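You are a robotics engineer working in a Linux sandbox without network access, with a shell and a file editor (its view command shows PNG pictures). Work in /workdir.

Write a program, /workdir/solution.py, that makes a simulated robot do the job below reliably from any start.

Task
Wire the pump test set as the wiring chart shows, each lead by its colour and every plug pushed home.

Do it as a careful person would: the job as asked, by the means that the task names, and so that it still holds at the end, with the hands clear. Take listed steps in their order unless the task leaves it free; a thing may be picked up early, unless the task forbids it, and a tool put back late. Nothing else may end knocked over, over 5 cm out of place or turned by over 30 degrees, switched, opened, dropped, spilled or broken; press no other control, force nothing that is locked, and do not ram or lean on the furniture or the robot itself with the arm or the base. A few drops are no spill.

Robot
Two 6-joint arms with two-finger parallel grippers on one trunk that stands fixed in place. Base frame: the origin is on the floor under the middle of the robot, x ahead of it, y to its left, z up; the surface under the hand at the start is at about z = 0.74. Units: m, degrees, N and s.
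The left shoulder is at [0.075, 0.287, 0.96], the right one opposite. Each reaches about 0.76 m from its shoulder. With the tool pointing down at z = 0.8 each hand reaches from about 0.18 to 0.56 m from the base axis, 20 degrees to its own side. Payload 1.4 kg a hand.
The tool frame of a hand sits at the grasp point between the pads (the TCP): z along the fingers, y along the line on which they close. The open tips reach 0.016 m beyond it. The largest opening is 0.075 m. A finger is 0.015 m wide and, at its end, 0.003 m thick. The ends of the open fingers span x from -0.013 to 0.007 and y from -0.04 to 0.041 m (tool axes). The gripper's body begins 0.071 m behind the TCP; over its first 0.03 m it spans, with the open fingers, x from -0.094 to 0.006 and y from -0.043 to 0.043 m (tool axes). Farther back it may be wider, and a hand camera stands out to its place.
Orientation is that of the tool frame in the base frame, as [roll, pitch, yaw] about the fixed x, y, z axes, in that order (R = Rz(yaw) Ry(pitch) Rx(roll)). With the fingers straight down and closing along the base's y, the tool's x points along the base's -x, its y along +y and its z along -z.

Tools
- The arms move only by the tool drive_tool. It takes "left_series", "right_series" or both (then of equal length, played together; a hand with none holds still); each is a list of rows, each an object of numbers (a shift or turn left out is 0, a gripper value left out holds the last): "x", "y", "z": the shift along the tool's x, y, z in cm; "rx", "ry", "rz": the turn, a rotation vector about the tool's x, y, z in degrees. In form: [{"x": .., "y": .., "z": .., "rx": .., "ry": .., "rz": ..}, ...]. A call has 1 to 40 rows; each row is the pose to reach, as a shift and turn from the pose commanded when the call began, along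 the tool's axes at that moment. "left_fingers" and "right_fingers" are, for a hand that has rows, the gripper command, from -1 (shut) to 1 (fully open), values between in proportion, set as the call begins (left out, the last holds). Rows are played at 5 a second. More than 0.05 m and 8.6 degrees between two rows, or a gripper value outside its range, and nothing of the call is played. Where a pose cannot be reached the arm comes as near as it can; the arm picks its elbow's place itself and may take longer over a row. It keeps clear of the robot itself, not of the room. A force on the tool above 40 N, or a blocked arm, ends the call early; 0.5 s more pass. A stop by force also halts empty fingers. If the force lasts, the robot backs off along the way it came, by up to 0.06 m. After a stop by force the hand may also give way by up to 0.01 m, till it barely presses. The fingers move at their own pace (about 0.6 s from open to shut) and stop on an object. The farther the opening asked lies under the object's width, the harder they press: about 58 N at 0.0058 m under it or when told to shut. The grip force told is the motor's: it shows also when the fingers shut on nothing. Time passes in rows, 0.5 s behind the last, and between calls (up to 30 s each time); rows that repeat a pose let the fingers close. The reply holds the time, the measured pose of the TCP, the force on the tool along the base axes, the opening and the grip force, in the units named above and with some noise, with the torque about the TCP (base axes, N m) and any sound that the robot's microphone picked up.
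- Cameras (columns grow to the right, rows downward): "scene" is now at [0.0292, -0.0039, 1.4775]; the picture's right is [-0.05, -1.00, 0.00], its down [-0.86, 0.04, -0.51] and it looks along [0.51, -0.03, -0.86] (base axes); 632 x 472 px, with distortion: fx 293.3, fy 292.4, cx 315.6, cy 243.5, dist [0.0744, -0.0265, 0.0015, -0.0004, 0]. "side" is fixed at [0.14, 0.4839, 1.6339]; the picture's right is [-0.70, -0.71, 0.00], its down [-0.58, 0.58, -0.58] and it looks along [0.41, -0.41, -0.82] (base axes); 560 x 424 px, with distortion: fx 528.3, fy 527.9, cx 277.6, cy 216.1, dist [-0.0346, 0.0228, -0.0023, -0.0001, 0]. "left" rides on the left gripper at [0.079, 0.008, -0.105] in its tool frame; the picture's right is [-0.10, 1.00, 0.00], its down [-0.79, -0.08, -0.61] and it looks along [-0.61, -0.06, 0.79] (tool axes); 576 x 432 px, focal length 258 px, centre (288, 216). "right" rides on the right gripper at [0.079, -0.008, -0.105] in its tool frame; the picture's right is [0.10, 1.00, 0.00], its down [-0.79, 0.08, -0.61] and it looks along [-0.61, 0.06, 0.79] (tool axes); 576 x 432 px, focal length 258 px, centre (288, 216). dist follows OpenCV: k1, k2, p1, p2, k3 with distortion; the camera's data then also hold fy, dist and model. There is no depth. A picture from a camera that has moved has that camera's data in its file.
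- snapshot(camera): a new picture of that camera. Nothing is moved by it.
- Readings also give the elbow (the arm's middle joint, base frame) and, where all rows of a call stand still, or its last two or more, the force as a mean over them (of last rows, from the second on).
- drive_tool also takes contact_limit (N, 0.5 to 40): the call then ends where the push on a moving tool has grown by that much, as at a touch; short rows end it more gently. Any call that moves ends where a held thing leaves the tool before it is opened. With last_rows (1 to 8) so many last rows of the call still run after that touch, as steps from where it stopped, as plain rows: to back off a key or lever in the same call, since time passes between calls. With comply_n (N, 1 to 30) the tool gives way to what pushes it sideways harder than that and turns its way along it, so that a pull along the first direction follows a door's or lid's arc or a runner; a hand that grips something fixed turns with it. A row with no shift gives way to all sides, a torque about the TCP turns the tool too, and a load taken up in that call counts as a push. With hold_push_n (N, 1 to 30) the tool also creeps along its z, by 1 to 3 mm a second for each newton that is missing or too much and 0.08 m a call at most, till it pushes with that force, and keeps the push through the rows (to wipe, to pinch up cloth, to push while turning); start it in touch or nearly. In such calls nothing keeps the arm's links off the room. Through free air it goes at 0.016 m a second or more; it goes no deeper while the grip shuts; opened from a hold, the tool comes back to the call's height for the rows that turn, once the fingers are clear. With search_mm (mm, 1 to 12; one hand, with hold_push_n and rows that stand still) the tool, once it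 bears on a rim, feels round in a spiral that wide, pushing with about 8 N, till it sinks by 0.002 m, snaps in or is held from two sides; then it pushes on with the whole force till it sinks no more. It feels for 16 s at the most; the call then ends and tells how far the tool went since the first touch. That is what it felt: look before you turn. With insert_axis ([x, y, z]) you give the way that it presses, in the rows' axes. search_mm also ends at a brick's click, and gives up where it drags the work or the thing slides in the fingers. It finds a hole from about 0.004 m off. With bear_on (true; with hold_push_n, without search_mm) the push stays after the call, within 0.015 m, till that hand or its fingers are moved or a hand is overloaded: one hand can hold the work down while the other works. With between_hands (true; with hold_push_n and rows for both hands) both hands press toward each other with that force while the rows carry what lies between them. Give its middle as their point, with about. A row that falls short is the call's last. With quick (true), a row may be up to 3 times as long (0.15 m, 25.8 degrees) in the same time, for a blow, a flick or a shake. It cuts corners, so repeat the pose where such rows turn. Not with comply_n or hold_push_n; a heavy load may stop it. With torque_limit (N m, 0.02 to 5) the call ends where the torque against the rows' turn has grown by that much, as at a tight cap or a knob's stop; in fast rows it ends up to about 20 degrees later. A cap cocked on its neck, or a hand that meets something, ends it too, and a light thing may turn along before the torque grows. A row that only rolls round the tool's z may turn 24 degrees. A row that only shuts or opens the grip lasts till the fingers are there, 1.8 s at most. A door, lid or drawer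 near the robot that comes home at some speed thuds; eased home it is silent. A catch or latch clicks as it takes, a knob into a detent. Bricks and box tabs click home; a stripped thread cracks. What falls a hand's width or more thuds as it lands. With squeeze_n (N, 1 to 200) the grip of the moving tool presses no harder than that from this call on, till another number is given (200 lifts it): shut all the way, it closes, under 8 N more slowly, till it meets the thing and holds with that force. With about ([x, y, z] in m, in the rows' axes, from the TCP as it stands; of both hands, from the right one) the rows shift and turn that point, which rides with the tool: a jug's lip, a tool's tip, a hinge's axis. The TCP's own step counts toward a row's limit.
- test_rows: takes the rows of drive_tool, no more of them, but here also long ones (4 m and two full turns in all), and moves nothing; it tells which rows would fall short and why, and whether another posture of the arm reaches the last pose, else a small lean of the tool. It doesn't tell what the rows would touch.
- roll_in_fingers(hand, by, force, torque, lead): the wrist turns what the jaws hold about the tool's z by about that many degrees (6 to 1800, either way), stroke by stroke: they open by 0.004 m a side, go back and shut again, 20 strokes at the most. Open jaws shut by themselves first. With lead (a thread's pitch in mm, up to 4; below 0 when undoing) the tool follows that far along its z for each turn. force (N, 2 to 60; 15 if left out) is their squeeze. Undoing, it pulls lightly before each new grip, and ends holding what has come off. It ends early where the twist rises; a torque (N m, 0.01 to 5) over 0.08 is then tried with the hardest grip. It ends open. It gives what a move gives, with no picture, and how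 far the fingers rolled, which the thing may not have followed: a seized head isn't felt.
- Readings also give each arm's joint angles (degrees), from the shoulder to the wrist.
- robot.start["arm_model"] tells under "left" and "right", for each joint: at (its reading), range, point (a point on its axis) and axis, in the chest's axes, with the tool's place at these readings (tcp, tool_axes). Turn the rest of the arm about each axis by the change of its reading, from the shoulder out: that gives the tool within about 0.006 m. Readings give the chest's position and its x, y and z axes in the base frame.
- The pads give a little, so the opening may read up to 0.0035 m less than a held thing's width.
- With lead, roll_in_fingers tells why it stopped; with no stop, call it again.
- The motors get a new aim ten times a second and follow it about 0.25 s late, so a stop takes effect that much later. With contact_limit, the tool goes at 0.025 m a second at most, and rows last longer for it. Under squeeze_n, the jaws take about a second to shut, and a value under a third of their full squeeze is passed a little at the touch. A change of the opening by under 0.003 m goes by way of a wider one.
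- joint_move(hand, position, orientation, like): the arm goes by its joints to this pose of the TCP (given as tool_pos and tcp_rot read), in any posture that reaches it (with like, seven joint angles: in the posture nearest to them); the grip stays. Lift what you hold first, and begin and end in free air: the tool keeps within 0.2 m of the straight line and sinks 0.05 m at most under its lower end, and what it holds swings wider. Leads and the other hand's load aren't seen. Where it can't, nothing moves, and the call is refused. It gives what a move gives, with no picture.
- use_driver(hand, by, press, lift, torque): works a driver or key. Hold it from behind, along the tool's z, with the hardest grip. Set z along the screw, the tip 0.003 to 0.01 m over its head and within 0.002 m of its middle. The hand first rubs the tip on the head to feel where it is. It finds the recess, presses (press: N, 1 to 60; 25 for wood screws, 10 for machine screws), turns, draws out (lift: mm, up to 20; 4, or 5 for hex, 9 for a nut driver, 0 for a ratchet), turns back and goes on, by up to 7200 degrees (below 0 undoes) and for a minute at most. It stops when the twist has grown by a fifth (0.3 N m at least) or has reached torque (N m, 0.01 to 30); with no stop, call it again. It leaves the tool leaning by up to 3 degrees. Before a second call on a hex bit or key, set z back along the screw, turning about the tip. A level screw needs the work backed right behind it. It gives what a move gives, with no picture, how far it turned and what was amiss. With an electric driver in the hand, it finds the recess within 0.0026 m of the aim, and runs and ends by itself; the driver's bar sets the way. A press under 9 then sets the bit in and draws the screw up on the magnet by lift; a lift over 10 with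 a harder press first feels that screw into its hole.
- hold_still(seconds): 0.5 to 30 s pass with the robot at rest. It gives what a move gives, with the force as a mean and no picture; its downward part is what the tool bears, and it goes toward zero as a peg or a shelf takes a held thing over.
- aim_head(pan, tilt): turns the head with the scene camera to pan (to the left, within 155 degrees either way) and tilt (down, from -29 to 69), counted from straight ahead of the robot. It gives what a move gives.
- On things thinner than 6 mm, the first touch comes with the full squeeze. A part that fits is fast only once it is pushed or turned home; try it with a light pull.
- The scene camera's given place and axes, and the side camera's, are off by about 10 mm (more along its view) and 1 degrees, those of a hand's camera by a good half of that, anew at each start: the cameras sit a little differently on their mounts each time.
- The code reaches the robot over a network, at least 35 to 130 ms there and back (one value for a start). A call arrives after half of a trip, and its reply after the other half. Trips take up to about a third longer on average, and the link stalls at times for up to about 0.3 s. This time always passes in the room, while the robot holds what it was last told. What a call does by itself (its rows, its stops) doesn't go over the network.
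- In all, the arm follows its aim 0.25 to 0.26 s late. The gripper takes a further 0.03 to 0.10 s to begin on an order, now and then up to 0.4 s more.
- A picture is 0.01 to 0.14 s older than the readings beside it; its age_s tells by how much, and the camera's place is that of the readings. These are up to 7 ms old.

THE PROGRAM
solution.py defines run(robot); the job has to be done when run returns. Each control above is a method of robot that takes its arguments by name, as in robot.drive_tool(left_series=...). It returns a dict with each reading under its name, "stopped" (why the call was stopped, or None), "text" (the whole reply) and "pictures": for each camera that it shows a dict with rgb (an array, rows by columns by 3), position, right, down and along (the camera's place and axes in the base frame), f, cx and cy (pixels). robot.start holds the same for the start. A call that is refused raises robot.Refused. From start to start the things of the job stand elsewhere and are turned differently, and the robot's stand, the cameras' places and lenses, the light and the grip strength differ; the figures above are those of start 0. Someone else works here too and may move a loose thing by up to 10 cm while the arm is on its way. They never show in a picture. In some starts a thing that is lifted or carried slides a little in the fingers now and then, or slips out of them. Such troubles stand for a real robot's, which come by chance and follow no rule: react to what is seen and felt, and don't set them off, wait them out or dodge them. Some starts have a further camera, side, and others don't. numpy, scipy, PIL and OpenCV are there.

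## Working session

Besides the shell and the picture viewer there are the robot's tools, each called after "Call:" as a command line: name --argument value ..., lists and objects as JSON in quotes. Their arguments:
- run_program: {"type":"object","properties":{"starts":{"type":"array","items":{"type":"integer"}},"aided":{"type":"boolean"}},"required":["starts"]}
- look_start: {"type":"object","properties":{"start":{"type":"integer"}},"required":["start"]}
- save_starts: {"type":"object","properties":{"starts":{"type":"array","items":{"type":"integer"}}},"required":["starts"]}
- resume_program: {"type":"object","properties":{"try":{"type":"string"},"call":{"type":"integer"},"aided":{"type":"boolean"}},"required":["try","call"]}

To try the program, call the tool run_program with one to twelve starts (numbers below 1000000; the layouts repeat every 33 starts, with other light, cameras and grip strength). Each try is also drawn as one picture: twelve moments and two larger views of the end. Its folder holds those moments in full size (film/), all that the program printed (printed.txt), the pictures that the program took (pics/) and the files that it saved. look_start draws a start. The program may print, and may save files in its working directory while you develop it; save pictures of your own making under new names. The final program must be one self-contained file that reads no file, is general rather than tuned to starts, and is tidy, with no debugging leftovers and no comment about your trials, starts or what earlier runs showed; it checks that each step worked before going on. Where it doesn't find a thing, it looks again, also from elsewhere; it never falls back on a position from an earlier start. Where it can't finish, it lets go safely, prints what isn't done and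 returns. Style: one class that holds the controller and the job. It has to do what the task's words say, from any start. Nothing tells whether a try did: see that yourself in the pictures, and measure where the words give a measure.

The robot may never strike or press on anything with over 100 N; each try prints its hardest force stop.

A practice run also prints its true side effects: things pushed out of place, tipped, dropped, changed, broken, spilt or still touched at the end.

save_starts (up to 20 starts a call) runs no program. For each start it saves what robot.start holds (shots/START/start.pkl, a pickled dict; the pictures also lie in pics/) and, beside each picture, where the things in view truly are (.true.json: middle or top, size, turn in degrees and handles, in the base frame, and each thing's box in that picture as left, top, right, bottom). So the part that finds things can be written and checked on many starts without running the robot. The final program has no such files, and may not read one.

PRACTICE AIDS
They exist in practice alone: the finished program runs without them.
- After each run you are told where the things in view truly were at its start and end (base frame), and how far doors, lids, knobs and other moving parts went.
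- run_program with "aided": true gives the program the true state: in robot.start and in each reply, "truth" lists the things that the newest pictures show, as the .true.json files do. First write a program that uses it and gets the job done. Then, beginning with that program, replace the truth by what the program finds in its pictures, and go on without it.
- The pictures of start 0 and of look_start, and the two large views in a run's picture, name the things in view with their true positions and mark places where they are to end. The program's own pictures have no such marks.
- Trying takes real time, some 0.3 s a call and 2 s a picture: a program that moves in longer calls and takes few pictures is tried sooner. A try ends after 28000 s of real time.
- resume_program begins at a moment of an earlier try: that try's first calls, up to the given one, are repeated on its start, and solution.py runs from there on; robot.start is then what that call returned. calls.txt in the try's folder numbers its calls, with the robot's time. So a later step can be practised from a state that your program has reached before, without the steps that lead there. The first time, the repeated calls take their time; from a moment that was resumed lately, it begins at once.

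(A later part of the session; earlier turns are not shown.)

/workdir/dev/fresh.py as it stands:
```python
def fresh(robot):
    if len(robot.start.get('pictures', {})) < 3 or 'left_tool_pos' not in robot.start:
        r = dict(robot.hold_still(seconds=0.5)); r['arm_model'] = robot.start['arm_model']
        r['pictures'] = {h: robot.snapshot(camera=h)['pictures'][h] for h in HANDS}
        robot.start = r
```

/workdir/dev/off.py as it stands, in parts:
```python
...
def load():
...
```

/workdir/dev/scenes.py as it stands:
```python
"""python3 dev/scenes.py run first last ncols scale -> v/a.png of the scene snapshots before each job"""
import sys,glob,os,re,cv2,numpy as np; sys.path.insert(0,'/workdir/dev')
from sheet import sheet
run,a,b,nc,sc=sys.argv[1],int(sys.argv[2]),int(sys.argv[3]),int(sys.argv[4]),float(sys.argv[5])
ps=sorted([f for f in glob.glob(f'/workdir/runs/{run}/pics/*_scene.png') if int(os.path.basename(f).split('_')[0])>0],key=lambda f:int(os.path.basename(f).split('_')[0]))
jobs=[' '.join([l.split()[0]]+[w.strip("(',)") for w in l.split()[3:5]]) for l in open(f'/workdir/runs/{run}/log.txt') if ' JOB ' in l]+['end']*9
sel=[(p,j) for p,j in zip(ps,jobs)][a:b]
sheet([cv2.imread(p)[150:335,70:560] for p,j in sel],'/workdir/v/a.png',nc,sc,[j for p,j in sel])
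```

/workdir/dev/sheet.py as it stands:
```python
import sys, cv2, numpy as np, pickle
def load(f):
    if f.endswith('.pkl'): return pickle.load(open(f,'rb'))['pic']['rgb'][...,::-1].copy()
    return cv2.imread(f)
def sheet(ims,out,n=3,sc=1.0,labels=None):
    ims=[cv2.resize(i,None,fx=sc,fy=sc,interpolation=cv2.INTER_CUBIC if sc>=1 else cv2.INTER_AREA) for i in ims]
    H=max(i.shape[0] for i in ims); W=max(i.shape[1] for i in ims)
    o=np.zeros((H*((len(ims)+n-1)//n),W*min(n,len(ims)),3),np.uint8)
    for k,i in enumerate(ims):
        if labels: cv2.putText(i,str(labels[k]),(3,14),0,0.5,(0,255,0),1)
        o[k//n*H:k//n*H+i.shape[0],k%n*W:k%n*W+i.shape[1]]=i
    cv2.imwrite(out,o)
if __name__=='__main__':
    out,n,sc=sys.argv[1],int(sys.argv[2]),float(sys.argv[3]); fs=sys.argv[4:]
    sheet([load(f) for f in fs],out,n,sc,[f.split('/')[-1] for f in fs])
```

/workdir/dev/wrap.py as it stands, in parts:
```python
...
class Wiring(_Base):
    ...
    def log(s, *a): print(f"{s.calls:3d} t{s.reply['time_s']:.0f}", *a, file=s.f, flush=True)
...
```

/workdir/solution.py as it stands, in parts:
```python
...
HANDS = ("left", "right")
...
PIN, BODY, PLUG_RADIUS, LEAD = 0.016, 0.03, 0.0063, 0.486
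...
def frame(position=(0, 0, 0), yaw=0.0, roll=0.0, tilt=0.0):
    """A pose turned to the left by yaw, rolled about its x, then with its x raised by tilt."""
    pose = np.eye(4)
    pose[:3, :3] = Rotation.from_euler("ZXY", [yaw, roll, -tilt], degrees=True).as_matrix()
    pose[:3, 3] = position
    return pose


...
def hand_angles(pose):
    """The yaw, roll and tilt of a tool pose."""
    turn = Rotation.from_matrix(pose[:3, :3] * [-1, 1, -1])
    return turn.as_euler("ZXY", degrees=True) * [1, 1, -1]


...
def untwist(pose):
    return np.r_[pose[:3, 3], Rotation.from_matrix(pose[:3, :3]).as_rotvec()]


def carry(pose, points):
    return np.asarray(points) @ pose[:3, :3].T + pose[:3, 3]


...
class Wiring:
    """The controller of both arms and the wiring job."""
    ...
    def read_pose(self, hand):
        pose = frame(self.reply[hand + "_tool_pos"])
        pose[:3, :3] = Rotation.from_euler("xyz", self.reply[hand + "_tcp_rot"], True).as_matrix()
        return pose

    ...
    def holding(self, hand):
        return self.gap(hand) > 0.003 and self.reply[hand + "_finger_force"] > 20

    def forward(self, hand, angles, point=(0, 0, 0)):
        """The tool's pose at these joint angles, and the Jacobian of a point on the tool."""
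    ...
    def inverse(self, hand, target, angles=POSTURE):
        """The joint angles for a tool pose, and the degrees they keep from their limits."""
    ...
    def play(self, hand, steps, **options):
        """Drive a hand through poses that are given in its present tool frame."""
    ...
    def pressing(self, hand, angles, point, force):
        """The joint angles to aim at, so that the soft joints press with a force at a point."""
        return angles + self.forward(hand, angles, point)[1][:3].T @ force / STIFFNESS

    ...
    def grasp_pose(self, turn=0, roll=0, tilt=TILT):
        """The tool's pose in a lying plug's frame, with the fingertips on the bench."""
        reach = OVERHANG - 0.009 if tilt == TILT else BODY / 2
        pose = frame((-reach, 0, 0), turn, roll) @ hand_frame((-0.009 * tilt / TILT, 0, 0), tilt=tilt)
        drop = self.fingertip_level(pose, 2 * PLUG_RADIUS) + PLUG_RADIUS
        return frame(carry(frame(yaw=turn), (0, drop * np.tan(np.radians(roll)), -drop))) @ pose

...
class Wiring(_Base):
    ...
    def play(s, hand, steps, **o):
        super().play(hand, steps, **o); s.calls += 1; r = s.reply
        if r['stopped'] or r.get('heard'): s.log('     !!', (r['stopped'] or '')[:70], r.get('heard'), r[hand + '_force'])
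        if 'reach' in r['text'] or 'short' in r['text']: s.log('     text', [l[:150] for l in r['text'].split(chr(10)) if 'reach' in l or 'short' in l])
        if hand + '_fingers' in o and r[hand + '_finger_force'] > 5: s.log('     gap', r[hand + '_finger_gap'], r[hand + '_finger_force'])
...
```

```bash
cd /workdir; awk '$1>=20 && $1<=500' runs/029_start15/log.txt | grep -E "JOB|survey|laid|>>|!!|HOLD|RELEASE" | cut -c1-260; python3 dev/scenes.py 029_start15 0 500 4 0.7
```

```text
 34 t96 survey 24 brown[451 287 y90]1.65 brown[462 -187 y-86]1.50 red[286 337 y96]1.73 red[335 -136 y-84]1.53 yellow[348 251 y91]1.63 yellow[362 -224 y-88]1.61 black[394 -137 y-85]1.58 black[356 341 y95]1.44 blue[278 99 y94]1.64 blue[312 -380 y-85]1.60
 35 t96 JOB ('blue', 'draw') [312.0 -380.2 745.4 y-85.1 p-0.0] right lay turn=0 tilt=37 lean=0 roll=0 cost=0
 55 t121   laid [349.0 -453.7 746.3 y-90.0 p-0.0] wish [278.1 -453.7 0.0 y-90.0 p-0.0]
 62 t134 survey 5 blue[280 22 y101]1.65 blue[355 -454 y-89]1.62
 63 t134 JOB ('red', 'draw') [286.4 336.7 746.0 y95.9 p0.0] left lay turn=-15 tilt=37 lean=0 roll=0 cost=4
 93 t173   laid [349.1 528.7 746.3 y90.0 p0.0] wish [334.9 528.7 0.0 y90.0 p0.0]
100 t186 survey 5 red[312 48 y-99]1.63 red[358 529 y88]1.62
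101 t186 JOB ('yellow', 'draw') [361.6 -224.1 745.3 y-87.8 p-0.0] right lay turn=15 tilt=37 lean=0 roll=0 cost=4
125 t219   laid [388.8 -453.1 746.3 y-90.0 p-0.0] wish [348.1 -453.1 0.0 y-90.0 p-0.0]
132 t233 survey 5 yellow[350 23 y96]1.64 yellow[394 -457 y-89]1.52
133 t233 JOB ('black', 'draw') [356.5 341.0 740.4 y95.3 p0.0] left lay turn=0 tilt=37 lean=0 roll=0 cost=1
161 t271   laid [329.0 529.4 746.3 y67.5 p0.0] wish [394.3 529.4 0.0 y90.0 p0.0]
168 t284 survey 5 black[364 57 y-79]1.62 black[336 530 y69]1.48
169 t284 JOB ('brown', 'draw') [462.1 -186.9 746.7 y-86.1 p-0.0] right lay turn=15 tilt=37 lean=0 roll=0 cost=6
195 t318   laid [429.0 -452.9 746.3 y-90.0 p-0.0] wish [450.6 -452.9 0.0 y-90.0 p-0.0]
202 t330 survey 5 brown[436 36 y89]1.53 brown[436 -447 y-89]1.48
216 t385 survey 14 red[362 703 y75]1.64 red[307 226 y-82]1.51 black[334 532 y69]1.63 black[364 57 y-79]1.34 brown[435 31 y90]1.61 brown[437 -447 y-90]1.44 blue[279 17 y102]1.63 blue[356 -454 y-89]1.59 yellow[349 18 y97]1.58 yellow[393 -457 y-90]1.57
217 t385 JOB ('brown', 0) [434.8 31.0 743.1 y89.6 p0.0] CONT U right direct turn=0 tilt=37 lean=0 roll=0 cost=0
261 t443      !!  snap [6.1, 4.5, -2.9]
267 t454 survey 3 brown[419 -348 y-71]1.54
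268 t454 JOB ('brown', 'last') [418.5 -348.2 744.8 y-70.9 p-0.0] MOTO U right direct turn=0 tilt=37 lean=0 roll=0 cost=0
294 t491      !!  snap [6.2, 1.2, -2.8]
298 t497 JOB ('black', 0) [364.3 56.7 742.1 y-78.5 p-0.0] CONT P- left direct turn=0 tilt=37 lean=0 roll=0 cost=0
326 t535      !!  snap [2.8, -4.3, 3.4]
332 t545 survey 3 black[318 411 y82]1.61
333 t545 JOB ('black', 'last') [317.9 411.0 742.4 y82.3 p0.0] ARRA _ left direct turn=0 tilt=37 lean=0 roll=0 cost=0
360 t584      !!  snap [5.9, -2.0, -3.2]
364 t589 JOB ('yellow', 0) [349.0 18.0 744.3 y97.1 p0.0] CONT W right direct turn=0 tilt=37 lean=0 roll=0 cost=0
393 t630      !!  snap [-1.4, -1.3, 1.0]
399 t640 survey 3 yellow[390 -421 y-72]1.56
400 t640 JOB ('yellow', 'last') [390.3 -420.6 749.1 y-71.8 p-0.0] MOTO W right direct turn=0 tilt=37 lean=0 roll=0 cost=0
427 t678      !!  snap [-1.7, -0.2, 0.5]
431 t684 JOB ('red', 0) [307.5 225.9 745.1 y-82.3 p-0.0] CONT P+ left direct turn=0 tilt=37 lean=0 roll=0 cost=0
466 t728      !!  snap [9.4, -4.8, -6.6]
496 t779 survey 27 red[504 469 y-93]1.06
497 t779 JOB ('red', 'last') [504.1 468.7 747.2 y-93.0 p-0.0] ARRA * left direct turn=15 tilt=37 lean=8 roll=0 cost=14
```

View /workdir/v/a.png

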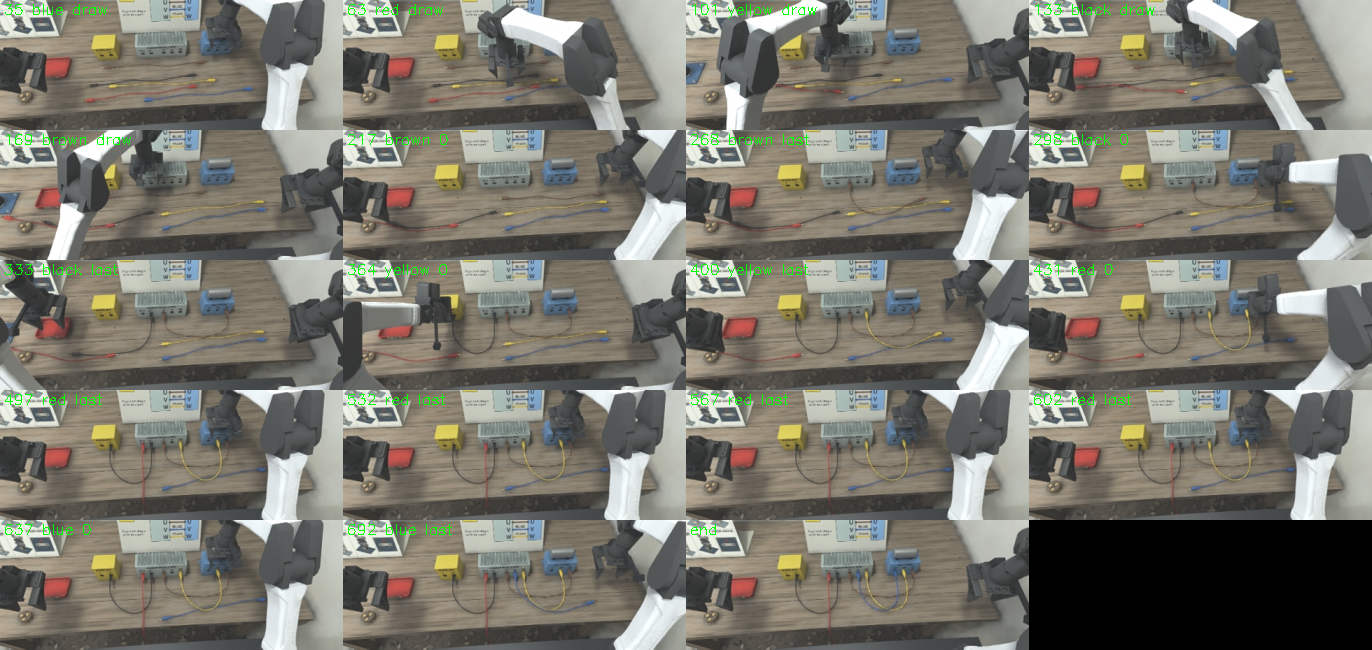

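```bash
cd /workdir; awk '$1>=431 && $1<=497' runs/029_start15/log.txt | cut -c1-200; python3 - <<'E'
import pickle,glob,numpy as np
for f in sorted(glob.glob('runs/029_start15/m*.pickle'),key=lambda f:int(f.split('/m')[1][:-7])):
    n=int(f.split('/m')[1][:-7])
    if 425<n<500:
        d=pickle.load(open(f,'rb'))
        print(n,d['hand'],np.round(d['read'][d['hand']+'_tool_pos'],3),[(t['name'],np.round(t['centre'],3).tolist()) for t in d['truth'] or [] if 'red' in t['name'] or 'diap' in t['name']])
E
```

```text
431 t684 JOB ('red', 0) [307.5 225.9 745.1 y-82.3 p-0.0] CONT P+ left direct turn=0 tilt=37 lean=0 roll=0 cost=0
434 t690      see 434 [303.4 220.8 745.5 y-81.5 p0.4] in tool [ 7.6 -4.2 88.1] 0.64 1.00
436 t694      see 436 [302.8 221.2 747.2 y-82.0 p-0.2] in tool [-3.2 -3.2 40.4] 0.61 1.00
443 t700      see 443 [302.8 224.6 748.3 y-81.6 p-0.7] in tool [-16.9  -1.9  23.7] 0.67 0.96
443 t700      landed [0.3 1.3 0.3] shift [-0.5 -1.1] tips 0.7425 [-3.5, 1.5, 7.1]
444 t702      gap 0.0117 50.1
453 t709      see 453 [447.8 108.6 866.2 y1.0 p0.3] in tool [-17.5  -0.1  25.6] 0.47 0.00
453 t709      pan 453 [498.7 20.7 786.2 y1.7 p-0.2] in tool [ -7.5 -89.  118.9] 0.98
458 t715      see 458 [472.5 110.1 785.2 y1.4 p-1.3] in tool [-18.4  -0.4  28.2] 0.50 0.00
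458 t715      pan 458 [498.5 21.2 786.7 y1.6 p-0.0] in tool [-38.7 -90.1  39.1] 0.97
458 t715      depth grip -0.5 [-1.4] [-1.4, 1.5, 0.7] [(0.47, 0.1, 0.786)]
464 t720      settle 6 0.7 [-0.1 -0.2 -0.1]
464 t720      depth before -6.4 [-0.4 -2. ] [0.4, 1.0, -4.2] [(0.475, 0.1, 0.783)]
465 t724      depth felt 11.1 [-2.  -0.9] [-1.0, 1.9, -1.9] [(0.493, 0.1, 0.785)]
466 t728      !!  snap [9.4, -4.8, -6.6]
466 t728      depth 24 15.9 [-1.7  1.9] [9.4, -4.8, -6.6] [(0.498, 0.1, 0.786)]
467 t731      depth seated 16.2 [-0.9  1.2] [1.1, -0.5, -1.6] [(0.498, 0.1, 0.786)]
469 t734   done 7
496 t779 survey 27 red[504 469 y-93]1.06
497 t779 JOB ('red', 'last') [504.1 468.7 747.2 y-93.0 p-0.0] ARRA * left direct turn=15 tilt=37 lean=8 roll=0 cost=14
434 left [0.322 0.267 0.823] [('red patch lead', [0.335, 0.459, 0.743]), ('red plug', [0.389, 0.68, 0.746]), ('red plug', [0.323, 0.234, 0.746])]
436 left [0.323 0.245 0.781] [('red patch lead', [0.335, 0.459, 0.743]), ('red plug', [0.389, 0.68, 0.746]), ('red plug', [0.323, 0.234, 0.746])]
443 left [0.322 0.249 0.76 ] [('red patch lead', [0.335, 0.459, 0.743]), ('red plug', [0.389, 0.68, 0.746]), ('red plug', [0.323, 0.234, 0.746])]
453 left [0.43  0.086 0.889] [('red patch lead', [0.283, 0.09, 0.738]), ('red plug', [0.198, 0.12, 0.538]), ('red plug', [0.447, 0.1, 0.865])]
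458 left [0.454 0.087 0.809] [('red patch lead', [0.286, 0.092, 0.703]), ('red plug', [0.209, 0.066, 0.515]), ('red plug', [0.471, 0.1, 0.786])]
472 left [0.417 0.466 0.903] [('red patch lead', [0.306, 0.098, 0.716]), ('red plug', [0.229, 0.097, 0.536]), ('red plug', [0.498, 0.1, 0.785])]
474 left [0.451 0.091 0.903] [('red patch lead', [0.306, 0.098, 0.716]), ('red plug', [0.229, 0.097, 0.536]), ('red plug', [0.498, 0.1, 0.785])]
476 left [0.336 0.088 0.898] [('red patch lead', [0.306, 0.098, 0.716]), ('red plug', [0.229, 0.097, 0.536]), ('red plug', [0.498, 0.1, 0.785])]
478 left [0.424 0.486 0.903] [('red patch lead', [0.306, 0.098, 0.716]), ('red plug', [0.229, 0.097, 0.536]), ('red plug', [0.498, 0.1, 0.785])]
482 right [ 0.444 -0.048  0.901] [('red patch lead', [0.306, 0.098, 0.716]), ('red plug', [0.229, 0.097, 0.536]), ('red plug', [0.498, 0.1, 0.785]), ('torn diaphragm', [0.34, 0.59, 0.749])]
484 right [ 0.331 -0.034  0.897] [('red patch lead', [0.306, 0.098, 0.716]), ('red plug', [0.229, 0.097, 0.536]), ('red plug', [0.498, 0.1, 0.785]), ('torn diaphragm', [0.34, 0.59, 0.749])]
486 right [ 0.402 -0.419  0.9  ] [('red patch lead', [0.306, 0.098, 0.716]), ('red plug', [0.229, 0.097, 0.536]), ('red plug', [0.498, 0.1, 0.785]), ('torn diaphragm', [0.34, 0.59, 0.749])]
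489 left [0.34  0.302 0.901] [('red patch lead', [0.306, 0.098, 0.716]), ('red plug', [0.229, 0.097, 0.536]), ('red plug', [0.498, 0.1, 0.785])]
491 left [0.463 0.298 0.9  ] [('red patch lead', [0.306, 0.098, 0.716]), ('red plug', [0.229, 0.097, 0.536]), ('red plug', [0.498, 0.1, 0.785])]
494 right [ 0.325 -0.233  0.901] [('red patch lead', [0.306, 0.098, 0.716]), ('red plug', [0.229, 0.097, 0.536]), ('red plug', [0.498, 0.1, 0.785]), ('torn diaphragm', [0.34, 0.59, 0.749])]
496 right [ 0.449 -0.238  0.899] [('red patch lead', [0.306, 0.098, 0.716]), ('red plug', [0.229, 0.097, 0.536]), ('red plug', [0.498, 0.1, 0.785]), ('torn diaphragm', [0.34, 0.59, 0.749])]
```

```bash
cd /workdir; cat dev/rv.py dev/scenes.py; ls runs/029_start15/film; python3 dev/rv.py 029_start15 4 0.6 434 436 440 445 452 457 470 473 2>&1 | tail -3
```

```text
"""python3 dev/rv.py run ncols scale n1 n2 ... -> v/a.png of the raw pictures"""
import sys,glob,os,re,cv2,numpy as np; sys.path.insert(0,'/workdir/dev')
from sheet import sheet
def picfile(run,n):
    ms=sorted(int(os.path.basename(f)[1:-7]) for f in glob.glob(f'/workdir/runs/{run}/m*.pickle'))
    ps=sorted([f for f in glob.glob(f'/workdir/runs/{run}/pics/*.png') if re.search(r'/0*[1-9]\d*_(left|right)',f)],key=lambda f:int(os.path.basename(f).split('_')[0]))
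    return ps[ms.index(n)]
if __name__=='__main__':
    run,nc,sc=sys.argv[1],int(sys.argv[2]),float(sys.argv[3]); ns=[int(a) for a in sys.argv[4:]]
    sheet([np.clip((cv2.imread(picfile(run,n))/255)**.8*265,0,255).astype(np.uint8) for n in ns],'/workdir/v/a.png',nc,sc,ns)
"""python3 dev/scenes.py run first last ncols scale -> v/a.png of the scene snapshots before each job"""
import sys,glob,os,re,cv2,numpy as np; sys.path.insert(0,'/workdir/dev')
from sheet import sheet
run,a,b,nc,sc=sys.argv[1],int(sys.argv[2]),int(sys.argv[3]),int(sys.argv[4]),float(sys.argv[5])
ps=sorted([f for f in glob.glob(f'/workdir/runs/{run}/pics/*_scene.png') if int(os.path.basename(f).split('_')[0])>0],key=lambda f:int(os.path.basename(f).split('_')[0]))
jobs=[' '.join([l.split()[0]]+[w.strip("(',)") for w in l.split()[3:5]]) for l in open(f'/workdir/runs/{run}/log.txt') if ' JOB ' in l]+['end']*9
sel=[(p,j) for p,j in zip(ps,jobs)][a:b]
sheet([cv2.imread(p)[150:335,70:560] for p,j in sel],'/workdir/v/a.png',nc,sc,[j for p,j in sel])
00_0s.png
01_65s.png
02_154s.png
03_236s.png
04_433s.png
05_621s.png
06_780s.png
07_906s.png
08_1097s.png
09_1351s.png
10_1763s.png
11_1791s.png
    return ps[ms.index(n)]
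              ~~~~~~~~^^^
ValueError: 440 is not in list
```

```bash
cd /workdir; cat > dev/ins.py <<'E'
"""python3 dev/ins.py runs... : one line per probe: stages with true centre"""
import sys,re,glob,collections
cnt=collections.Counter()
for run in sys.argv[1:]:
    job='';cur=[]
    def flush():
        global cur
        if cur:
            names=[c[0] for c in cur]
            key=tuple(n for n in names if n not in('grip','before'))
            cnt[key]+=1
            if key!=('felt','24','seated'): print(run[-10:],job,' | '.join(f'{n} {d} {o} {t}' for n,d,o,t in cur if n!='grip') or cur)
        cur=[]
    for l in open(f'{run}/log.txt'):
        if ' JOB ' in l:
            flush(); w=l.split(); job=' '.join([w[0],w[3].strip("(',"),l.split(']')[1].split('turn')[0].strip().replace(' direct','')])
        m=re.search(r'depth (\S+) (\S+) \[(.*?)\] \[(.*?)\] \[(.*)\]',l)
        if m:
            if m[1]=='grip': flush()
            t=[round(float(x)*1000) for x in re.findall(r'-?[\d.]+',m[5])]
            cur.append((m[1],m[2],','.join(m[3].split()),t))
    flush()
print(cnt)
E
python3 dev/ins.py runs/028_* runs/029_* | cut -c1-330
```

```text
028_start5 299 blue CONT V right before -5.6 0.9,-1.7 [478, -39, 783] | felt 13.7 1.4,-0. [498, -40, 785] | seated 14.2 1.,0.4 [498, -40, 784]
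028_start5 539 yellow CONT W right before -3.9 1.4,0.6 [478, -81, 785] | felt 14.9 3.1,0.6 [498, -80, 785] | seated 16.1 1.5,1.1 [498, -80, 785]
028_start5 580 yellow MOTO W right before -5.5 -0.6,-1.8 [475, -261, 784] | felt 16.6 2.,0.4 [498, -260, 785] | seated 16.7 1.6,0.9 [498, -260, 785]
028_start7 374 brown CONT U right before -4.1 -0.2,0.2 [474, -1, 786] | felt 2.7 4.6,2.3 [481, 4, 789]
028_start7 456 black CONT P- left before -5.5 -0.2,-2. [478, 60, 784] | felt 8.3 -0.4,-3. [491, 60, 783] | 24 11.2 -0.5,-1.9 [494, 60, 783] | -29 15.1 -0.4,-1.2 [498, 60, 784] | seated 14.8 -1.6,-1.6 [498, 60, 784]
028_start7 573 blue MOTO V right before -4.7 0.,0.1 [477, -219, 787] | felt 1.4 0.9,-2.2 [483, -218, 785]
028_start7 617 red CONT P+ left before -6.0 -0.7,-1.9 [476, 101, 783] | felt 16.4 -0.6,0.3 [498, 100, 785] | seated 15.8 -2.8,0.6 [498, 100, 785]
028_start7 654 red ARRA * left before -6.1 0.2,-1.8 [480, 293, 783] | felt 10.1 -0.1,-0.2 [496, 291, 784] | 24 12.6 0.,1.1 [498, 291, 785] | seated 12.8 -2.,0.7 [498, 291, 785] | 24 -1.2 0. [498, 249, 785] | -29 -1.1 0. [497, 249, 786] | 32 -0.8 0. [498, 249, 786]
29_start10 372 brown CONT U right before -5.2 -0.3,-2.1 [472, 0, 784] | felt 3.8 -1.3,-1.9 [482, -1, 785] | 24 13.3 2.8,-2.1 [493, 0, 784] | -29 18.3 2.8,-0.8 [498, 0, 784] | seated 18.3 2.9,-1.1 [498, 0, 784]
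29_start10 516 black ARRA _ left before -4.5 -1.,-1. [468, 249, 785] | felt 8.4 -2.,1.3 [481, 249, 787] | 24 -7.0 -2.6,-7.2 [465, 248, 781]
29_start10 516 black ARRA _ left [('grip', '16.3', '-3.7', [462, 251, 786])]
29_start10 572 black ARRA _ left before -6.5 0.1,-2.1 [467, 251, 784] | felt 8.1 0.6,-0.4 [482, 250, 786] | 24 13.4 -0.7,-0.4 [487, 249, 785] | -29 24.5 -3.4,5.6 [498, 249, 787] | seated 24.8 -3.,3.9 [498, 249, 786]
29_start11 282 black CONT P- left before -5.9 -0.3,-1.9 [425, 60, 785] | felt 2.0 -1.7,-2.7 [431, 57, 784]
29_start11 339 black ARRA _ left before -5.9 0.6,-2. [424, 250, 784] | felt 12.0 -1.3,-1.8 [441, 248, 783] | 24 12.6 0.1,-2. [442, 249, 783] | -29 10.6 -1.8,0.5 [439, 249, 786] | 32 15.8 -0.2,5.5 [445, 249, 788] | -32 15.9 0.2,5.8 [445, 249, 788]
29_start11 584 blue CONT V right before -5.3 0.3,-1.9 [426, -40, 785] | felt 10.2 1.3,-3. [441, -40, 783] | 24 13.5 2.5,-2.6 [446, -40, 784] | -29 16.4 1.5,-2.7 [448, -40, 784] | seated 16.6 1.5,-2.5 [448, -40, 784]
29_start11 660 red CONT P+ left before -5.8 -0.5,-1.5 [424, 100, 784] | felt 4.1 0.8,0. [433, 100, 785] | 24 13.6 0.4,3.9 [442, 100, 787] | -29 13.6 1.2,4.4 [442, 100, 788] | 32 14.9 0.9,6. [443, 100, 789] | -32 14.7 0.4,5.6 [443, 101, 789]
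29_start12 373 brown CONT U right before -5.8 1.1,-1.3 [422, 1, 785] | felt 3.9 1.7,-0.9 [431, 1, 786] | 24 15.9 1.3,-1.8 [444, 0, 784] | -29 18.6 2.7,-1.4 [448, 0, 784] | seated 18.7 2.3,-1.3 [448, 0, 784]
29_start12 534 yellow CONT W right before -5.5 0.,-2.1 [428, -81, 783] | felt 14.6 0.5,0.7 [448, -80, 785] | seated 14.4 1.,0.8 [448, -80, 785]
29_start12 571 yellow MOTO W right before -6.5 -0.1,-2.5 [426, -261, 784] | felt 9.3 -0.,-2.9 [441, -260, 783] | 24 9.2 -0.7,-2.1 [441, -260, 784] | -29 15.4 -0.2,1. [447, -260, 786] | seated 16.2 -0.7,0.5 [448, -260, 786]
29_start12 608 blue CONT V right before -6.3 -0.2,-2. [422, -41, 786] | felt 3.6 -0.,-3.4 [432, -40, 785] | 24 14.4 1.1,0.2 [443, -40, 787] | -29 15.8 1.2,0.5 [444, -40, 787] | 32 19.8 -0.3,-0. [448, -40, 787] | seated 20.8 -0.1,0.5 [448, -40, 786]
29_start12 648 blue MOTO V right before -5.2 0.4,-1.6 [425, -218, 785] | felt 16.4 1.8,0. [447, -218, 785] | seated 17.6 2.1,-0.2 [448, -218, 785]
29_start13 332 black ARRA _ left before -6.2 -0.7,-1.6 [474, 250, 784] | felt 11.5 -0.1,-2.1 [491, 248, 783] | 24 12.2 -2.1,-1.7 [492, 248, 783] | -29 11.9 -2.6,-0.2 [492, 248, 784] | 32 17.4 -0.7,5.1 [497, 249, 787] | seated 17.6 0.,5.5 [497, 249, 786]
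29_start13 370 yellow CONT W right before -5.7 0.2,-1.5 [476, -80, 784] | felt 1.9 0.1,-1.7 [484, -81, 785]
29_start13 493 blue CONT V right before -5.7 0.9,-1.5 [477, -40, 783] | felt 0.0 -0.,-6. [481, -39, 780]
29_start13 493 blue CONT V right before -6.6 -0.2,-1.5 [474, -40, 785] | felt 1.8 2.2,-2. [481, -37, 784]
29_start13 544 blue MOTO V right before -5.3 -0.2,-1.7 [477, -220, 784] | felt 15.5 1.4,0.3 [498, -218, 785] | seated 15.6 1.6,0.8 [498, -218, 785]
29_start13 615 red ARRA * left before -5.3 0.7,-1. [476, 291, 785] | felt 12.4 1.3,-1.7 [494, 291, 784] | 24 16.5 1.7,0.5 [498, 291, 785] | seated 17.0 -0.2,0.2 [498, 291, 785] | 24 -1.3 0. [498, 249, 785] | -29 -1.5 0. [497, 249, 786] | 32 -0.7 0. [498, 249, 787]
29_start14 220 black CONT P- left before -6.5 -1.,-1.2 [472, 59, 785] | felt 2.5 -3.6,-2.4 [481, 57, 784]
29_start14 361 brown MOTO U right before -5.7 -0.7,-0.8 [476, -302, 785] | felt 15.4 -0.4,0.1 [497, -302, 785] | seated 16.6 -0.2,-0.2 [498, -302, 785]
29_start14 388 yellow CONT W right before -5.6 -0.7,-2.3 [479, -82, 782] | felt 13.7 -0.2,0.4 [498, -80, 785] | seated 13.7 1.2,0.1 [498, -80, 785]
29_start14 454 red CONT P+ left before -6.0 -1.5,-2.3 [474, 100, 783] | felt 3.0 -1.6,-1.9 [482, 99, 784]
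29_start14 571 blue MOTO V right before -5.6 0.2,-0.8 [475, -217, 786] | felt 16.8 -0.5,-0.3 [498, -218, 785] | seated 16.9 0.4,-0.2 [498, -218, 785]
29_start15 217 brown CONT U right before -7.1 0.1,-2.5 [474, -1, 782] | felt 1.9 2.4,3.5 [481, 2, 789]
29_start15 637 blue CONT V right before -5.9 -0.2,-2. [472, -40, 784] | felt 2.9 2.8,1.9 [481, -37, 789]
29_start15 637 blue CONT V right before -6.3 0.2,-1.6 [473, -40, 786] | felt 2.3 2.1,-3.1 [481, -38, 784]
29_start15 692 blue MOTO V right before -5.8 0.1,-1.2 [473, -219, 786] | felt 3.1 1.2,-0.4 [482, -218, 787] | 24 13.1 1.4,2.5 [493, -218, 787] | -29 14.4 0.,2.8 [493, -219, 787] | 32 14.6 1.7,5.3 [493, -219, 788] | -32 14.7 0.2,4.6 [493, -219, 789]
29_start15 692 blue MOTO V right before -6.3 -0.2,-2.2 [474, -219, 781] | felt 1.4 -0.7,-6.3 [481, -217, 778]
29_start15 692 blue MOTO V right before -6.2 0.6,-4.2 [473, -219, 781] | felt 3.0 -0.,-8. [481, -217, 778]
029_start8 209 brown CONT U right before -5.4 -0.6,-1.8 [422, -2, 783] | felt 4.7 -0.3,0.9 [431, -1, 786] | 24 6.4 0.5,-1.4 [433, 0, 784] | -29 19.2 2.2,0.7 [448, 0, 784] | seated 19.4 2.2,0.2 [448, 0, 784]
029_start8 421 yellow MOTO W right before -5.8 0.6,-2.3 [426, -261, 783] | felt 16.3 -0.1,-0.2 [447, -260, 784] | seated 16.3 1.1,-0.3 [448, -260, 784]
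029_start8 528 blue CONT V right before -6.1 0.2,-1.3 [421, -40, 784] | felt 3.4 1.8,1.7 [430, -39, 788] | 24 4.2 2.6,1.1 [431, -38, 787]
029_start9 257 brown CONT U right before -6.6 -0.4,-1.8 [422, -102, 784] | felt 3.6 0.5,0.3 [431, -99, 787] | 24 3.8 -0.4,-1.5 [431, -100, 786]
029_start9 457 yellow MOTO W right before -5.9 -0.,-1. [425, -359, 785] | felt 17.5 -0.,0.9 [448, -360, 785] | seated 17.4 -0.,0.1 [448, -360, 785]
029_start9 493 red CONT P+ left before -6.5 0.5,-2.4 [427, 2, 783] | felt 13.4 -2.6,-0. [448, 0, 785] | seated 14.0 -1.9,-0.7 [448, 0, 785]
Counter({('felt', '24', 'seated'): 74, ('felt', 'seated'): 13, ('felt',): 13, ('felt', '24', '-29', 'seated'): 7, ('felt', '24'): 3, ('felt', '24', '-29', '32', '-32'): 3, ('felt', '24', 'seated', '24', '-29', '32'): 2, ('felt', '24', '-29', '32', 'seated'): 2, (): 1})
```

```bash
cd /workdir; cat dev/fresh.py; cat dev/x1.py; ls dev; cat src/p4_plugs.py
```

```text
def fresh(robot):
    if len(robot.start.get('pictures', {})) < 3 or 'left_tool_pos' not in robot.start:
        r = dict(robot.hold_still(seconds=0.5)); r['arm_model'] = robot.start['arm_model']
        r['pictures'] = {h: robot.snapshot(camera=h)['pictures'][h] for h in HANDS}
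        robot.start = r
np.set_printoptions(precision=4, suppress=True, linewidth=200)
def press(w, hand, point, axes, profile):
    angles = w.angles(hand)
    start = w.forward(hand, angles)[0]
    def aim(stage):
        q = w.inverse(hand, frame(axes[:, 0] * stage[0]) @ start, angles)[0]
        return inv(start) @ w.forward(hand, w.pressing(hand, q, point, axes @ stage[1:]))[0]
    steps, stages = [], np.array([(0, 0, 0, 0), *profile], float)
    for a, b in zip(stages, stages[1:]):
        ch = untwist(inv(aim(a)) @ aim(b))
        count = max(norm(ch[:3]) / 0.045, norm(ch[3:]) / 0.14, abs(b - a)[0] / 0.0025)
        steps += [aim(s) for s in np.linspace(a, b, int(count) + 2)[1:]]
    w.play(hand, steps); return len(steps)
def run(robot):
    fresh(robot); w=Wiring(robot); hand=HAND
    def show(tag):
        r=w.reply
        t=[(t['centre'],t['yaw'],t['tilt']) for t in r.get('truth') or [] if t['name'].endswith('plug') and norm(np.subtract(t['centre'],r[hand+'_tool_pos']))<0.025]
        print(tag, r[hand+'_tool_pos'], r[hand+'_tcp_rot'], r[hand+'_force'], r.get('heard'), (r.get('stopped') or '')[:50], t)
    show('start')
    tip=carry(inv(w.grasp_pose()),(PIN,0,0))
    for prof in PROFS:
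        n=press(w,hand,tip,np.eye(3),prof); show(n)
        if w.reply.get('heard'): break
d=.004
def cone(f,s): return ((d,f,0,0),(d,f,0,s),(d,f,s,0),(d,f,0,-s),(d,f,-s,0),(d,f,0,0),(d-.001,0,0,0))
def plain(f): return ((d,f,0,0),(d,f,0,0),(d-.001,0,0,0))
a1.py
a2.py
a3.py
a4.py
a5.py
b1.py
b10.py
b11.py
b2.py
b3.py
b4.py
b5.py
b6.py
b7.py
b8.py
b9.py
base.py
base2.py
base3.py
base4.py
c1.py
c2.py
c3.py
c4.py
c5.py
c6.py
c7.py
face0.py
fresh.py
ins.py
kin.py
m1.py
near.py
off.py
r1.py
r2.py
rv.py
scenes.py
sheet.py
sum.sh
t1.py
t10.py
t11.py
t12.py
t13.py
t2.py
t3.py
t4.py
t5.py
t6.py
t7.py
t8.py
t9.py
track.py
track0.py
util.py
v1.py
v2.py
v3.py
wrap.py
x1.py

    # ------------------------------------------------------------------ plugs

    @staticmethod
    def off_wood(view):
        """How each pixel's chroma differs from that of the bench."""
        if view.wood is None:
            pixels = project(view, BENCH[40::8, 60:-60:8])
            view.wood = np.median(sample(view.chroma, pixels)[sample(view.free, pixels) > 0.9], axis=0)
        return view.chroma - view.wood

    def tint(self, view, colour):
        """How much each pixel has a lead's colour: 0 on the bench, about 1 on the lead."""
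        angle, strength = TINTS[colour]
        axes = frame(yaw=angle)[:2, :2].astype(np.float32) / strength
        along, across = np.moveaxis(self.off_wood(view) @ axes, 2, 0)
        too_strong = ramp(cv2.dilate(along, np.ones((5, 5))), 2.1, 2.7)
        stray = np.maximum(np.abs(across) - 0.17 / strength, 0)
        return (np.clip(along - 1.5 * stray, -0.3, 1.3) * (1 - too_strong)).astype(np.float32)

    def cues(self, view, colour):
        """Each pixel's tint, and how a sharp edge runs there as cosine and sine of twice its angle."""
        if view.grain is None:
            tones = np.log(view.rgb + 5)
            tones = cv2.GaussianBlur(tones, (0, 0), 0.5) - cv2.GaussianBlur(tones, (0, 0), 3)
            dx, dy = (cv2.Scharr(tones, -1, *order) / 32 for order in ((1, 0), (0, 1)))
            tensor = np.stack([dx * dx - dy * dy, 2 * dx * dy, dx * dx + dy * dy], axis=2)
            tensor = cv2.GaussianBlur(tensor.mean(axis=3), (0, 0), 0.6)
            view.grain = tensor[..., :2] / (tensor[..., 2:] + FAINT_EDGE ** 2)
        return np.dstack([self.tint(view, colour), view.grain])

    def plug_edges(self, view, pose):
        """The pieces of a plug's edges in sight, and for each the side (if any) where it ends."""
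        eye, hulls, pieces, owners = carry(inv(pose), view.eye[:3, 3]), [], [], []
        for part, (count, *ends) in enumerate(PLUG_PARTS):
            angles = (np.arange(count) + 0.5) * 2 * np.pi / count
            ring = np.c_[np.zeros(count), np.cos(angles), np.sin(angles)]
            front, rear = (ring * radius + [x, 0, 0] for x, radius in ends)
            outward = np.cross(np.roll(front, -1, axis=0) - front, front - rear)
            facing = np.sum(outward * (eye - front), axis=1) > 0
            lines = [np.stack([front, rear], 1)[facing ^ np.roll(facing, 1) | facing & (part == 0)]]
            for rim, shown in ((front, eye[0] > front[0, 0]), (rear, eye[0] < rear[0, 0])):
                lines.append(np.stack([rim, np.roll(rim, -1, axis=0)], 1)[(facing | shown) & (part < 2)])
            lines = np.vstack(lines)
            lengths = norm(np.diff(project(view, carry(pose, lines)), axis=1), axis=2)[:, 0]
            for (start, end), cuts in zip(lines, 1 + np.minimum(lengths // 3, 12)):
                points = start + np.arange(cuts + 1)[:, None] * (end - start) / cuts
                pieces += zip(points, points[1:])
                owners += [part] * int(cuts)
            pixels = project(view, carry(pose, np.r_[front, rear])).astype(np.float32)
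            hulls.append(cv2.convexHull(pixels)[:, 0])
        edges, hidden, covered = np.swapaxes(pieces, 0, 1), False, False
        pixels, normals = self.edge_pixels(view, pose, edges)
        spots = np.array([pixels - 0.2 * normals, pixels + 0.2 * normals])
        for part, hull in enumerate(hulls):
            legs, rays = np.roll(hull, -1, axis=0) - hull, spots[:, :, None] - hull
            inside = np.all(legs[:, 0] * rays[..., 1] > legs[:, 1] * rays[..., 0], axis=2)
            nearer = np.subtract(owners, part) * (eye[0] - edges[0, :, 0]) > 0
            hidden, covered = hidden | inside.all(axis=0) & nearer, covered | inside
        return edges[:, ~hidden], (1.0 * covered[0] - covered[1])[~hidden]

    def plug_marks(self, view, poses):
        """Where the edges of a plug lie in the picture, at poses that are near the first."""
        edges, sides = self.plug_edges(view, poses[0])
        start, end = (project(view, points @ poses[:, :3, :3].swapaxes(1, 2) + poses[:, None, :3, 3])
                      for points in edges)
        lengths = norm(end - start, axis=2) + 1e-6
        dx, dy = np.moveaxis(end - start, 2, 0) / lengths
        crosswise = edges[0, :, 0] == edges[1, :, 0]
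        return Record(pixels=(start + end) / 2, lengths=lengths * (1 + 1.5 * crosswise), rim=sides != 0,
                      outward=np.dstack([dy, -dx]) * sides[:, None],
                      grain=np.dstack([dy * dy - dx * dx, -2 * dx * dy]))

    def likeness(self, view, cues, poses):
        """For each pose, how well sharp edges and how well the tint show a plug there."""
        marks = self.plug_marks(view, poses)
        inner, outer = (np.minimum(sample(cues, marks.pixels + step * marks.outward)[..., 0], 0.8)
                        for step in (-2, 2))
        values = np.array([np.sum(sample(cues, marks.pixels)[..., 1:] * marks.grain, axis=2),
                           np.clip((inner - outer) / 0.4, -1, 1)])
        lengths = np.array([marks.lengths, marks.lengths * marks.rim])
        seen = lengths * sample(view.free, marks.pixels)
        return np.sum(values * seen, axis=2) / np.maximum(seen.sum(axis=2), 0.8 * lengths.sum(axis=2))

    def sweep_plug(self, view, cues, pose, across):
        """Shift a plug across the line of sight to where it fits best: (score, pose)."""
        marks = self.plug_marks(view, pose[None])
        scale = (middle(pose) - view.eye[:3, 3]) @ view.eye[:3, 2] / view.focal
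        pixels, lengths, reach = marks.pixels[0], marks.lengths[0], int(min(across / scale, 80))
        low = np.floor(pixels.min(axis=0)) - 3
        columns, rows = np.minimum(pixels.max(axis=0) - low + 4, 200).astype(int)
        template = np.zeros((rows, columns, 3), np.float32)
        stamps = [(0, np.c_[0 * lengths, marks.grain[0]] / lengths.sum())]
        stamps += [(step, np.outer(marks.rim, [-0.3 * step, 0, 0]) / (lengths @ marks.rim))
                   for step in (-2, 2)]
        for step, values in stamps:
            u, v = np.minimum(pixels + step * marks.outward[0] - low, 199).round().astype(int).T
            np.add.at(template, (v, u), values * lengths[:, None])
        window = np.dstack(np.meshgrid(*(np.arange(-reach, size + reach) for size in (columns, rows))))
        scores = cv2.matchTemplate(sample(cues, window + low) * sample(view.free, window + low)[..., None],
                                   template, cv2.TM_CCORR)
        _, score, _, spot = cv2.minMaxLoc(scores)
        return score, frame(view.eye[:3, :2] @ np.subtract(spot, reach) * scale) @ pose

    def refine_plug(self, view, cues, guess, known, cov):
        """Climb from a guess to the likeliest pose of a plug that is known roughly."""
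        pivot, dice = frame((-BODY, 0, 0)), np.random.default_rng(0)
        sight = carry(inv(guess @ pivot), view.eye[:3, 3])
        spread = doubt(0.7, 3)
        spread[:3, :3] += np.outer(sight, sight) * 0.04 ** 2
        spread, best = inv(inv(spread) + inv(cov)), untwist(inv(known @ pivot) @ guess @ pivot)
        for _ in range(6):
            steps = np.r_[[best], dice.multivariate_normal(best, spread, 300)]
            poses = np.tile(np.eye(4), (len(steps), 1, 1))
            poses[:, :3, :3], poses[:, :3, 3] = Rotation.from_rotvec(steps[:, 3:]).as_matrix(), steps[:, :3]
            poses = known @ pivot @ poses @ inv(pivot)
            sharp, tinted = self.likeness(view, cues, poses)
            scores = sharp + tinted / 2 - 0.01 * np.sum(steps @ inv(cov) * steps, axis=1)
            top = np.argsort(-scores)[:20]
            best, away = steps[top[0]], steps[top] - steps[top[0]]
            spread = away.T @ away / len(top) + spread / 20
        return Record(pose=poses[top[0]], sharp=sharp[top[0]], tinted=tinted[top[0]], score=scores[top[0]],
                      clear=(sharp + tinted)[top[0]])

    def match_plug(self, view, cues, known, cov, turns, depths, across):
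        """Search for a plug round a pose: turned, nearer or farther, and shifted in the picture."""
        pivot, guesses = frame((-BODY / 2, 0, 0)), []
        sight = (known @ pivot)[:3, 3] - view.eye[:3, 3]
        for turn, depth in product(turns, depths):
            pose = frame(sight * depth) @ known @ pivot @ turn @ inv(pivot)
            score, pose = self.sweep_plug(view, cues, pose, across)
            step = untwist(inv(known @ pivot) @ pose @ pivot)
            guesses.append((score - 0.01 * step @ inv(cov + doubt(2, 2)) @ step, pose))
        guesses.sort(key=lambda guess: -guess[0])
        return max((self.refine_plug(view, cues, pose, known, cov) for _, pose in guesses[:2]),
                   key=lambda found: found.score)

    @staticmethod
    def bench_pixels(view):
        """Where a view shows each cell of the bench, and which of them it shows well."""
        pixels = project(view, BENCH)
        return pixels, (sample(view.free, pixels) > 0.9) & (norm(BENCH - view.eye[:3, 3], axis=2) < 0.33)

    def thick_spots(self, view, tint):
        """Places on the bench where the colour lies wider than a cable and no wider than a plug."""
        pixels, shown = self.bench_pixels(view)
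        shown &= sample(tint, pixels) > 0.4
        places, pixels, spots = BENCH[shown][:30000], pixels[shown][:30000], []
        if not len(places):
            return spots
        scale = view.focal / ((places - view.eye[:3, 3]) @ view.eye[:3, 2])
        circle = np.array(arc(0, 0, 1, 1, 0, 337.5)) * scale[:, None, None]
        inner, outer = (np.minimum(sample(tint, pixels[:, None] + circle * radius), 1)
                        for radius in (0.004, 0.016))
        scores = np.sort(inner)[:, :8].mean(axis=1) - np.sort(outer)[:, 6]
        while scores.max() > 0.25 and len(spots) < 4:
            spots.append(places[np.argmax(scores)])
            scores[norm(places - spots[-1], axis=1) < 0.024] = 0
        return spots

    @staticmethod
    def tail(view, tint, pose):
        """How well a cable, straight or bent, leaves the rear of a lying plug."""
        bend, run = np.meshgrid(np.linspace(-24, 24, 13), np.linspace(0.006, 0.03, 9), indexing="ij")
        points = np.dstack([-0.043 - run, bend * run * (run + 0.006) / 2, -run / 10])
        return np.minimum(sample(tint, project(view, carry(pose, points))), 0.8).mean(axis=1).max()

    def find_plugs(self, view, colour):
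        """The loose plugs of a colour that a view shows."""
        cues, plugs = self.cues(view, colour), []
        for spot in self.thick_spots(view, cues[..., 0]):
            tries = [self.sweep_plug(view, cues, frame(spot, yaw) @ frame((BODY / 2, 0, 0)), 0.012)
                     for yaw in range(0, 360, 12)]
            pose = max(tries, key=lambda item: item[0] + self.tail(view, cues[..., 0], item[1]) / 2)[1]
            known = frame((*pose[:2, 3], spot[2]), heading(pose))
            found = self.refine_plug(view, cues, pose, known, doubt((12, 12, 4), (2, 3, 12)))
            ahead, behind = (self.tail(view, cues[..., 0], found.pose @ end)
                             for end in (frame((-BODY, 0, 0), 180), np.eye(4)))
            plugs.append(Record(colour=colour, clear=found.clear - max(0, ahead - behind) / 2,
                                pose=frame(found.pose[:3, 3], heading(found.pose))))
        return plugs

    def blank_leads(self, view, colour):
        """Mark the pixels of the other bright leads, which may hang before a plug, as unusable."""
        for other, (_, strength) in TINTS.items():
            if other != colour and strength > 0.5:
                view.free[cv2.dilate(self.tint(view, other), np.ones((3, 3))) > 0.65] = 0

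    @staticmethod
    def level(view, pose, plane, limits):
        """Slide a seen plug along the line of sight, which tells little, toward its plane."""
        point = carry(pose, GRIP_POINT)
        sight, height = point - view.eye[:3, 3], carry(inv(plane), point)[2]
        return frame(-sight * np.clip(height, *limits) / (sight @ plane[:3, 2])) @ pose

    def follow_plug(self, hand, plug, across, landed=False):
        """Find a lying plug again from close by; gives how clearly it shows."""
        view, steps = self.look(hand), np.linspace(-1, 1, 5)
        turns = [frame(yaw=yaw) for yaw in np.arange(-700 * across, 700 * across + 2, 4)]
        cov = doubt((600 * across, 600 * across, 2 + 120 * across), (4, 4, 500 * across))
        self.blank_leads(view, plug.colour)
        found = self.match_plug(view, self.cues(view, plug.colour), plug.pose, cov, turns,
                                steps * 4.5 * across, across)
        self.debug4 = view, found
        if found.clear > FAINT:
            plane = frame((0, 0, self.fingertip_level(view.tool, self.gap(hand)) + PLUG_RADIUS))
            pose = self.level(view, found.pose, plane, (-0.002, 0.0007) if landed else (0, 0))
            plug.pose = frame(middle(pose), heading(pose)) @ frame((BODY / 2, 0, 0))
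        return found.clear

    def follow_grip(self, view, colour, grip, plane):
        """See how a held plug sits in the fingers now; it lies in a known plane of the tool."""
        turns = [frame(tilt=tilt) for tilt in range(-16, 17, 4)]
        found = self.match_plug(view, self.cues(view, colour) * np.float32([0, 1, 1]), view.tool @ grip,
                                doubt((3, 0.4, 2), (2, 3.5, 1.2)), turns, (-0.05, 0, 0.05), 0.008)
        self.debug4 = view, found
        pose = found.pose if found.sharp > 0.3 else view.tool @ grip
        return inv(view.tool) @ self.level(view, pose, view.tool @ plane, (-0.0035, 0.0035))
```

```bash
cd /workdir; cat > dev/x2.py <<'E'
np.set_printoptions(precision=4, suppress=True, linewidth=200)
def run(robot):
    fresh(robot); w=Wiring(robot); hand=[h for h in HANDS if w.holding(h)][0]
    def show(tag):
        r=w.reply
        t=[((np.array(t['centre'])*1000).round(1).tolist(),t['yaw'],t['tilt']) for t in r.get('truth') or [] if t['name'].endswith('plug') and norm(np.subtract(t['centre'],r[hand+'_tool_pos']))<0.035]
        print(tag, (carry(w.read_pose(hand),tip)*1000).round(1), np.round(hand_angles(w.read_pose(hand)),1), r[hand+'_force'], r[hand+'_finger_gap'], r.get('heard'), (r.get('stopped') or '')[:50], t)
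    tip=carry(inv(w.grasp_pose()),(PIN,0,0))
    robot.snapshot(camera=hand); w.reply=robot.hold_still(seconds=0.5)
    show('start')
    for prof in PROFS:
        # each stage its own call, the command persisting
        angles=w.angles(hand); start=w.forward(hand,angles)[0]; last=np.zeros(4)
        def aim(stage):
            q=w.inverse(hand, frame((stage[0],0,0)) @ start, angles)[0]
            return w.forward(hand, w.pressing(hand,q,tip,stage[1:]))[0]
        for st in prof:
            if isinstance(st,dict):
                w.play(hand,[np.eye(4)]*3,**{k.replace('H',hand):v for k,v in st.items()}); show(st); continue
            st=np.array(st,float); ch=untwist(inv(aim(last))@aim(st))
            n=max(norm(ch[:3])/.043,norm(ch[3:])/.135)
            w.play(hand,[inv(aim(last))@aim(s) for s in np.linspace(last,st,int(n)+2)[1:]]); show(st); last=st
            if w.reply['stopped']: break
        print()
        if 'snap' in w.sounds: break
d=.004
E
cat > v/p.py <<'E'
PROFS=[[(d,12,0,0),(d,24,0,0),(d,24,0,5),(d,24,0,10),(d,24,0,0),(d,24,0,-5),(d,24,0,-10),(.002,0,0,0)],[(d,24,5,0),(d,24,10,0),(d,24,-5,0),(d,24,-10,0),(.002,0,0,0)]]
E
cat src/p*.py dev/fresh.py dev/x2.py v/p.py > solution.py
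```

```text
(no output)
```

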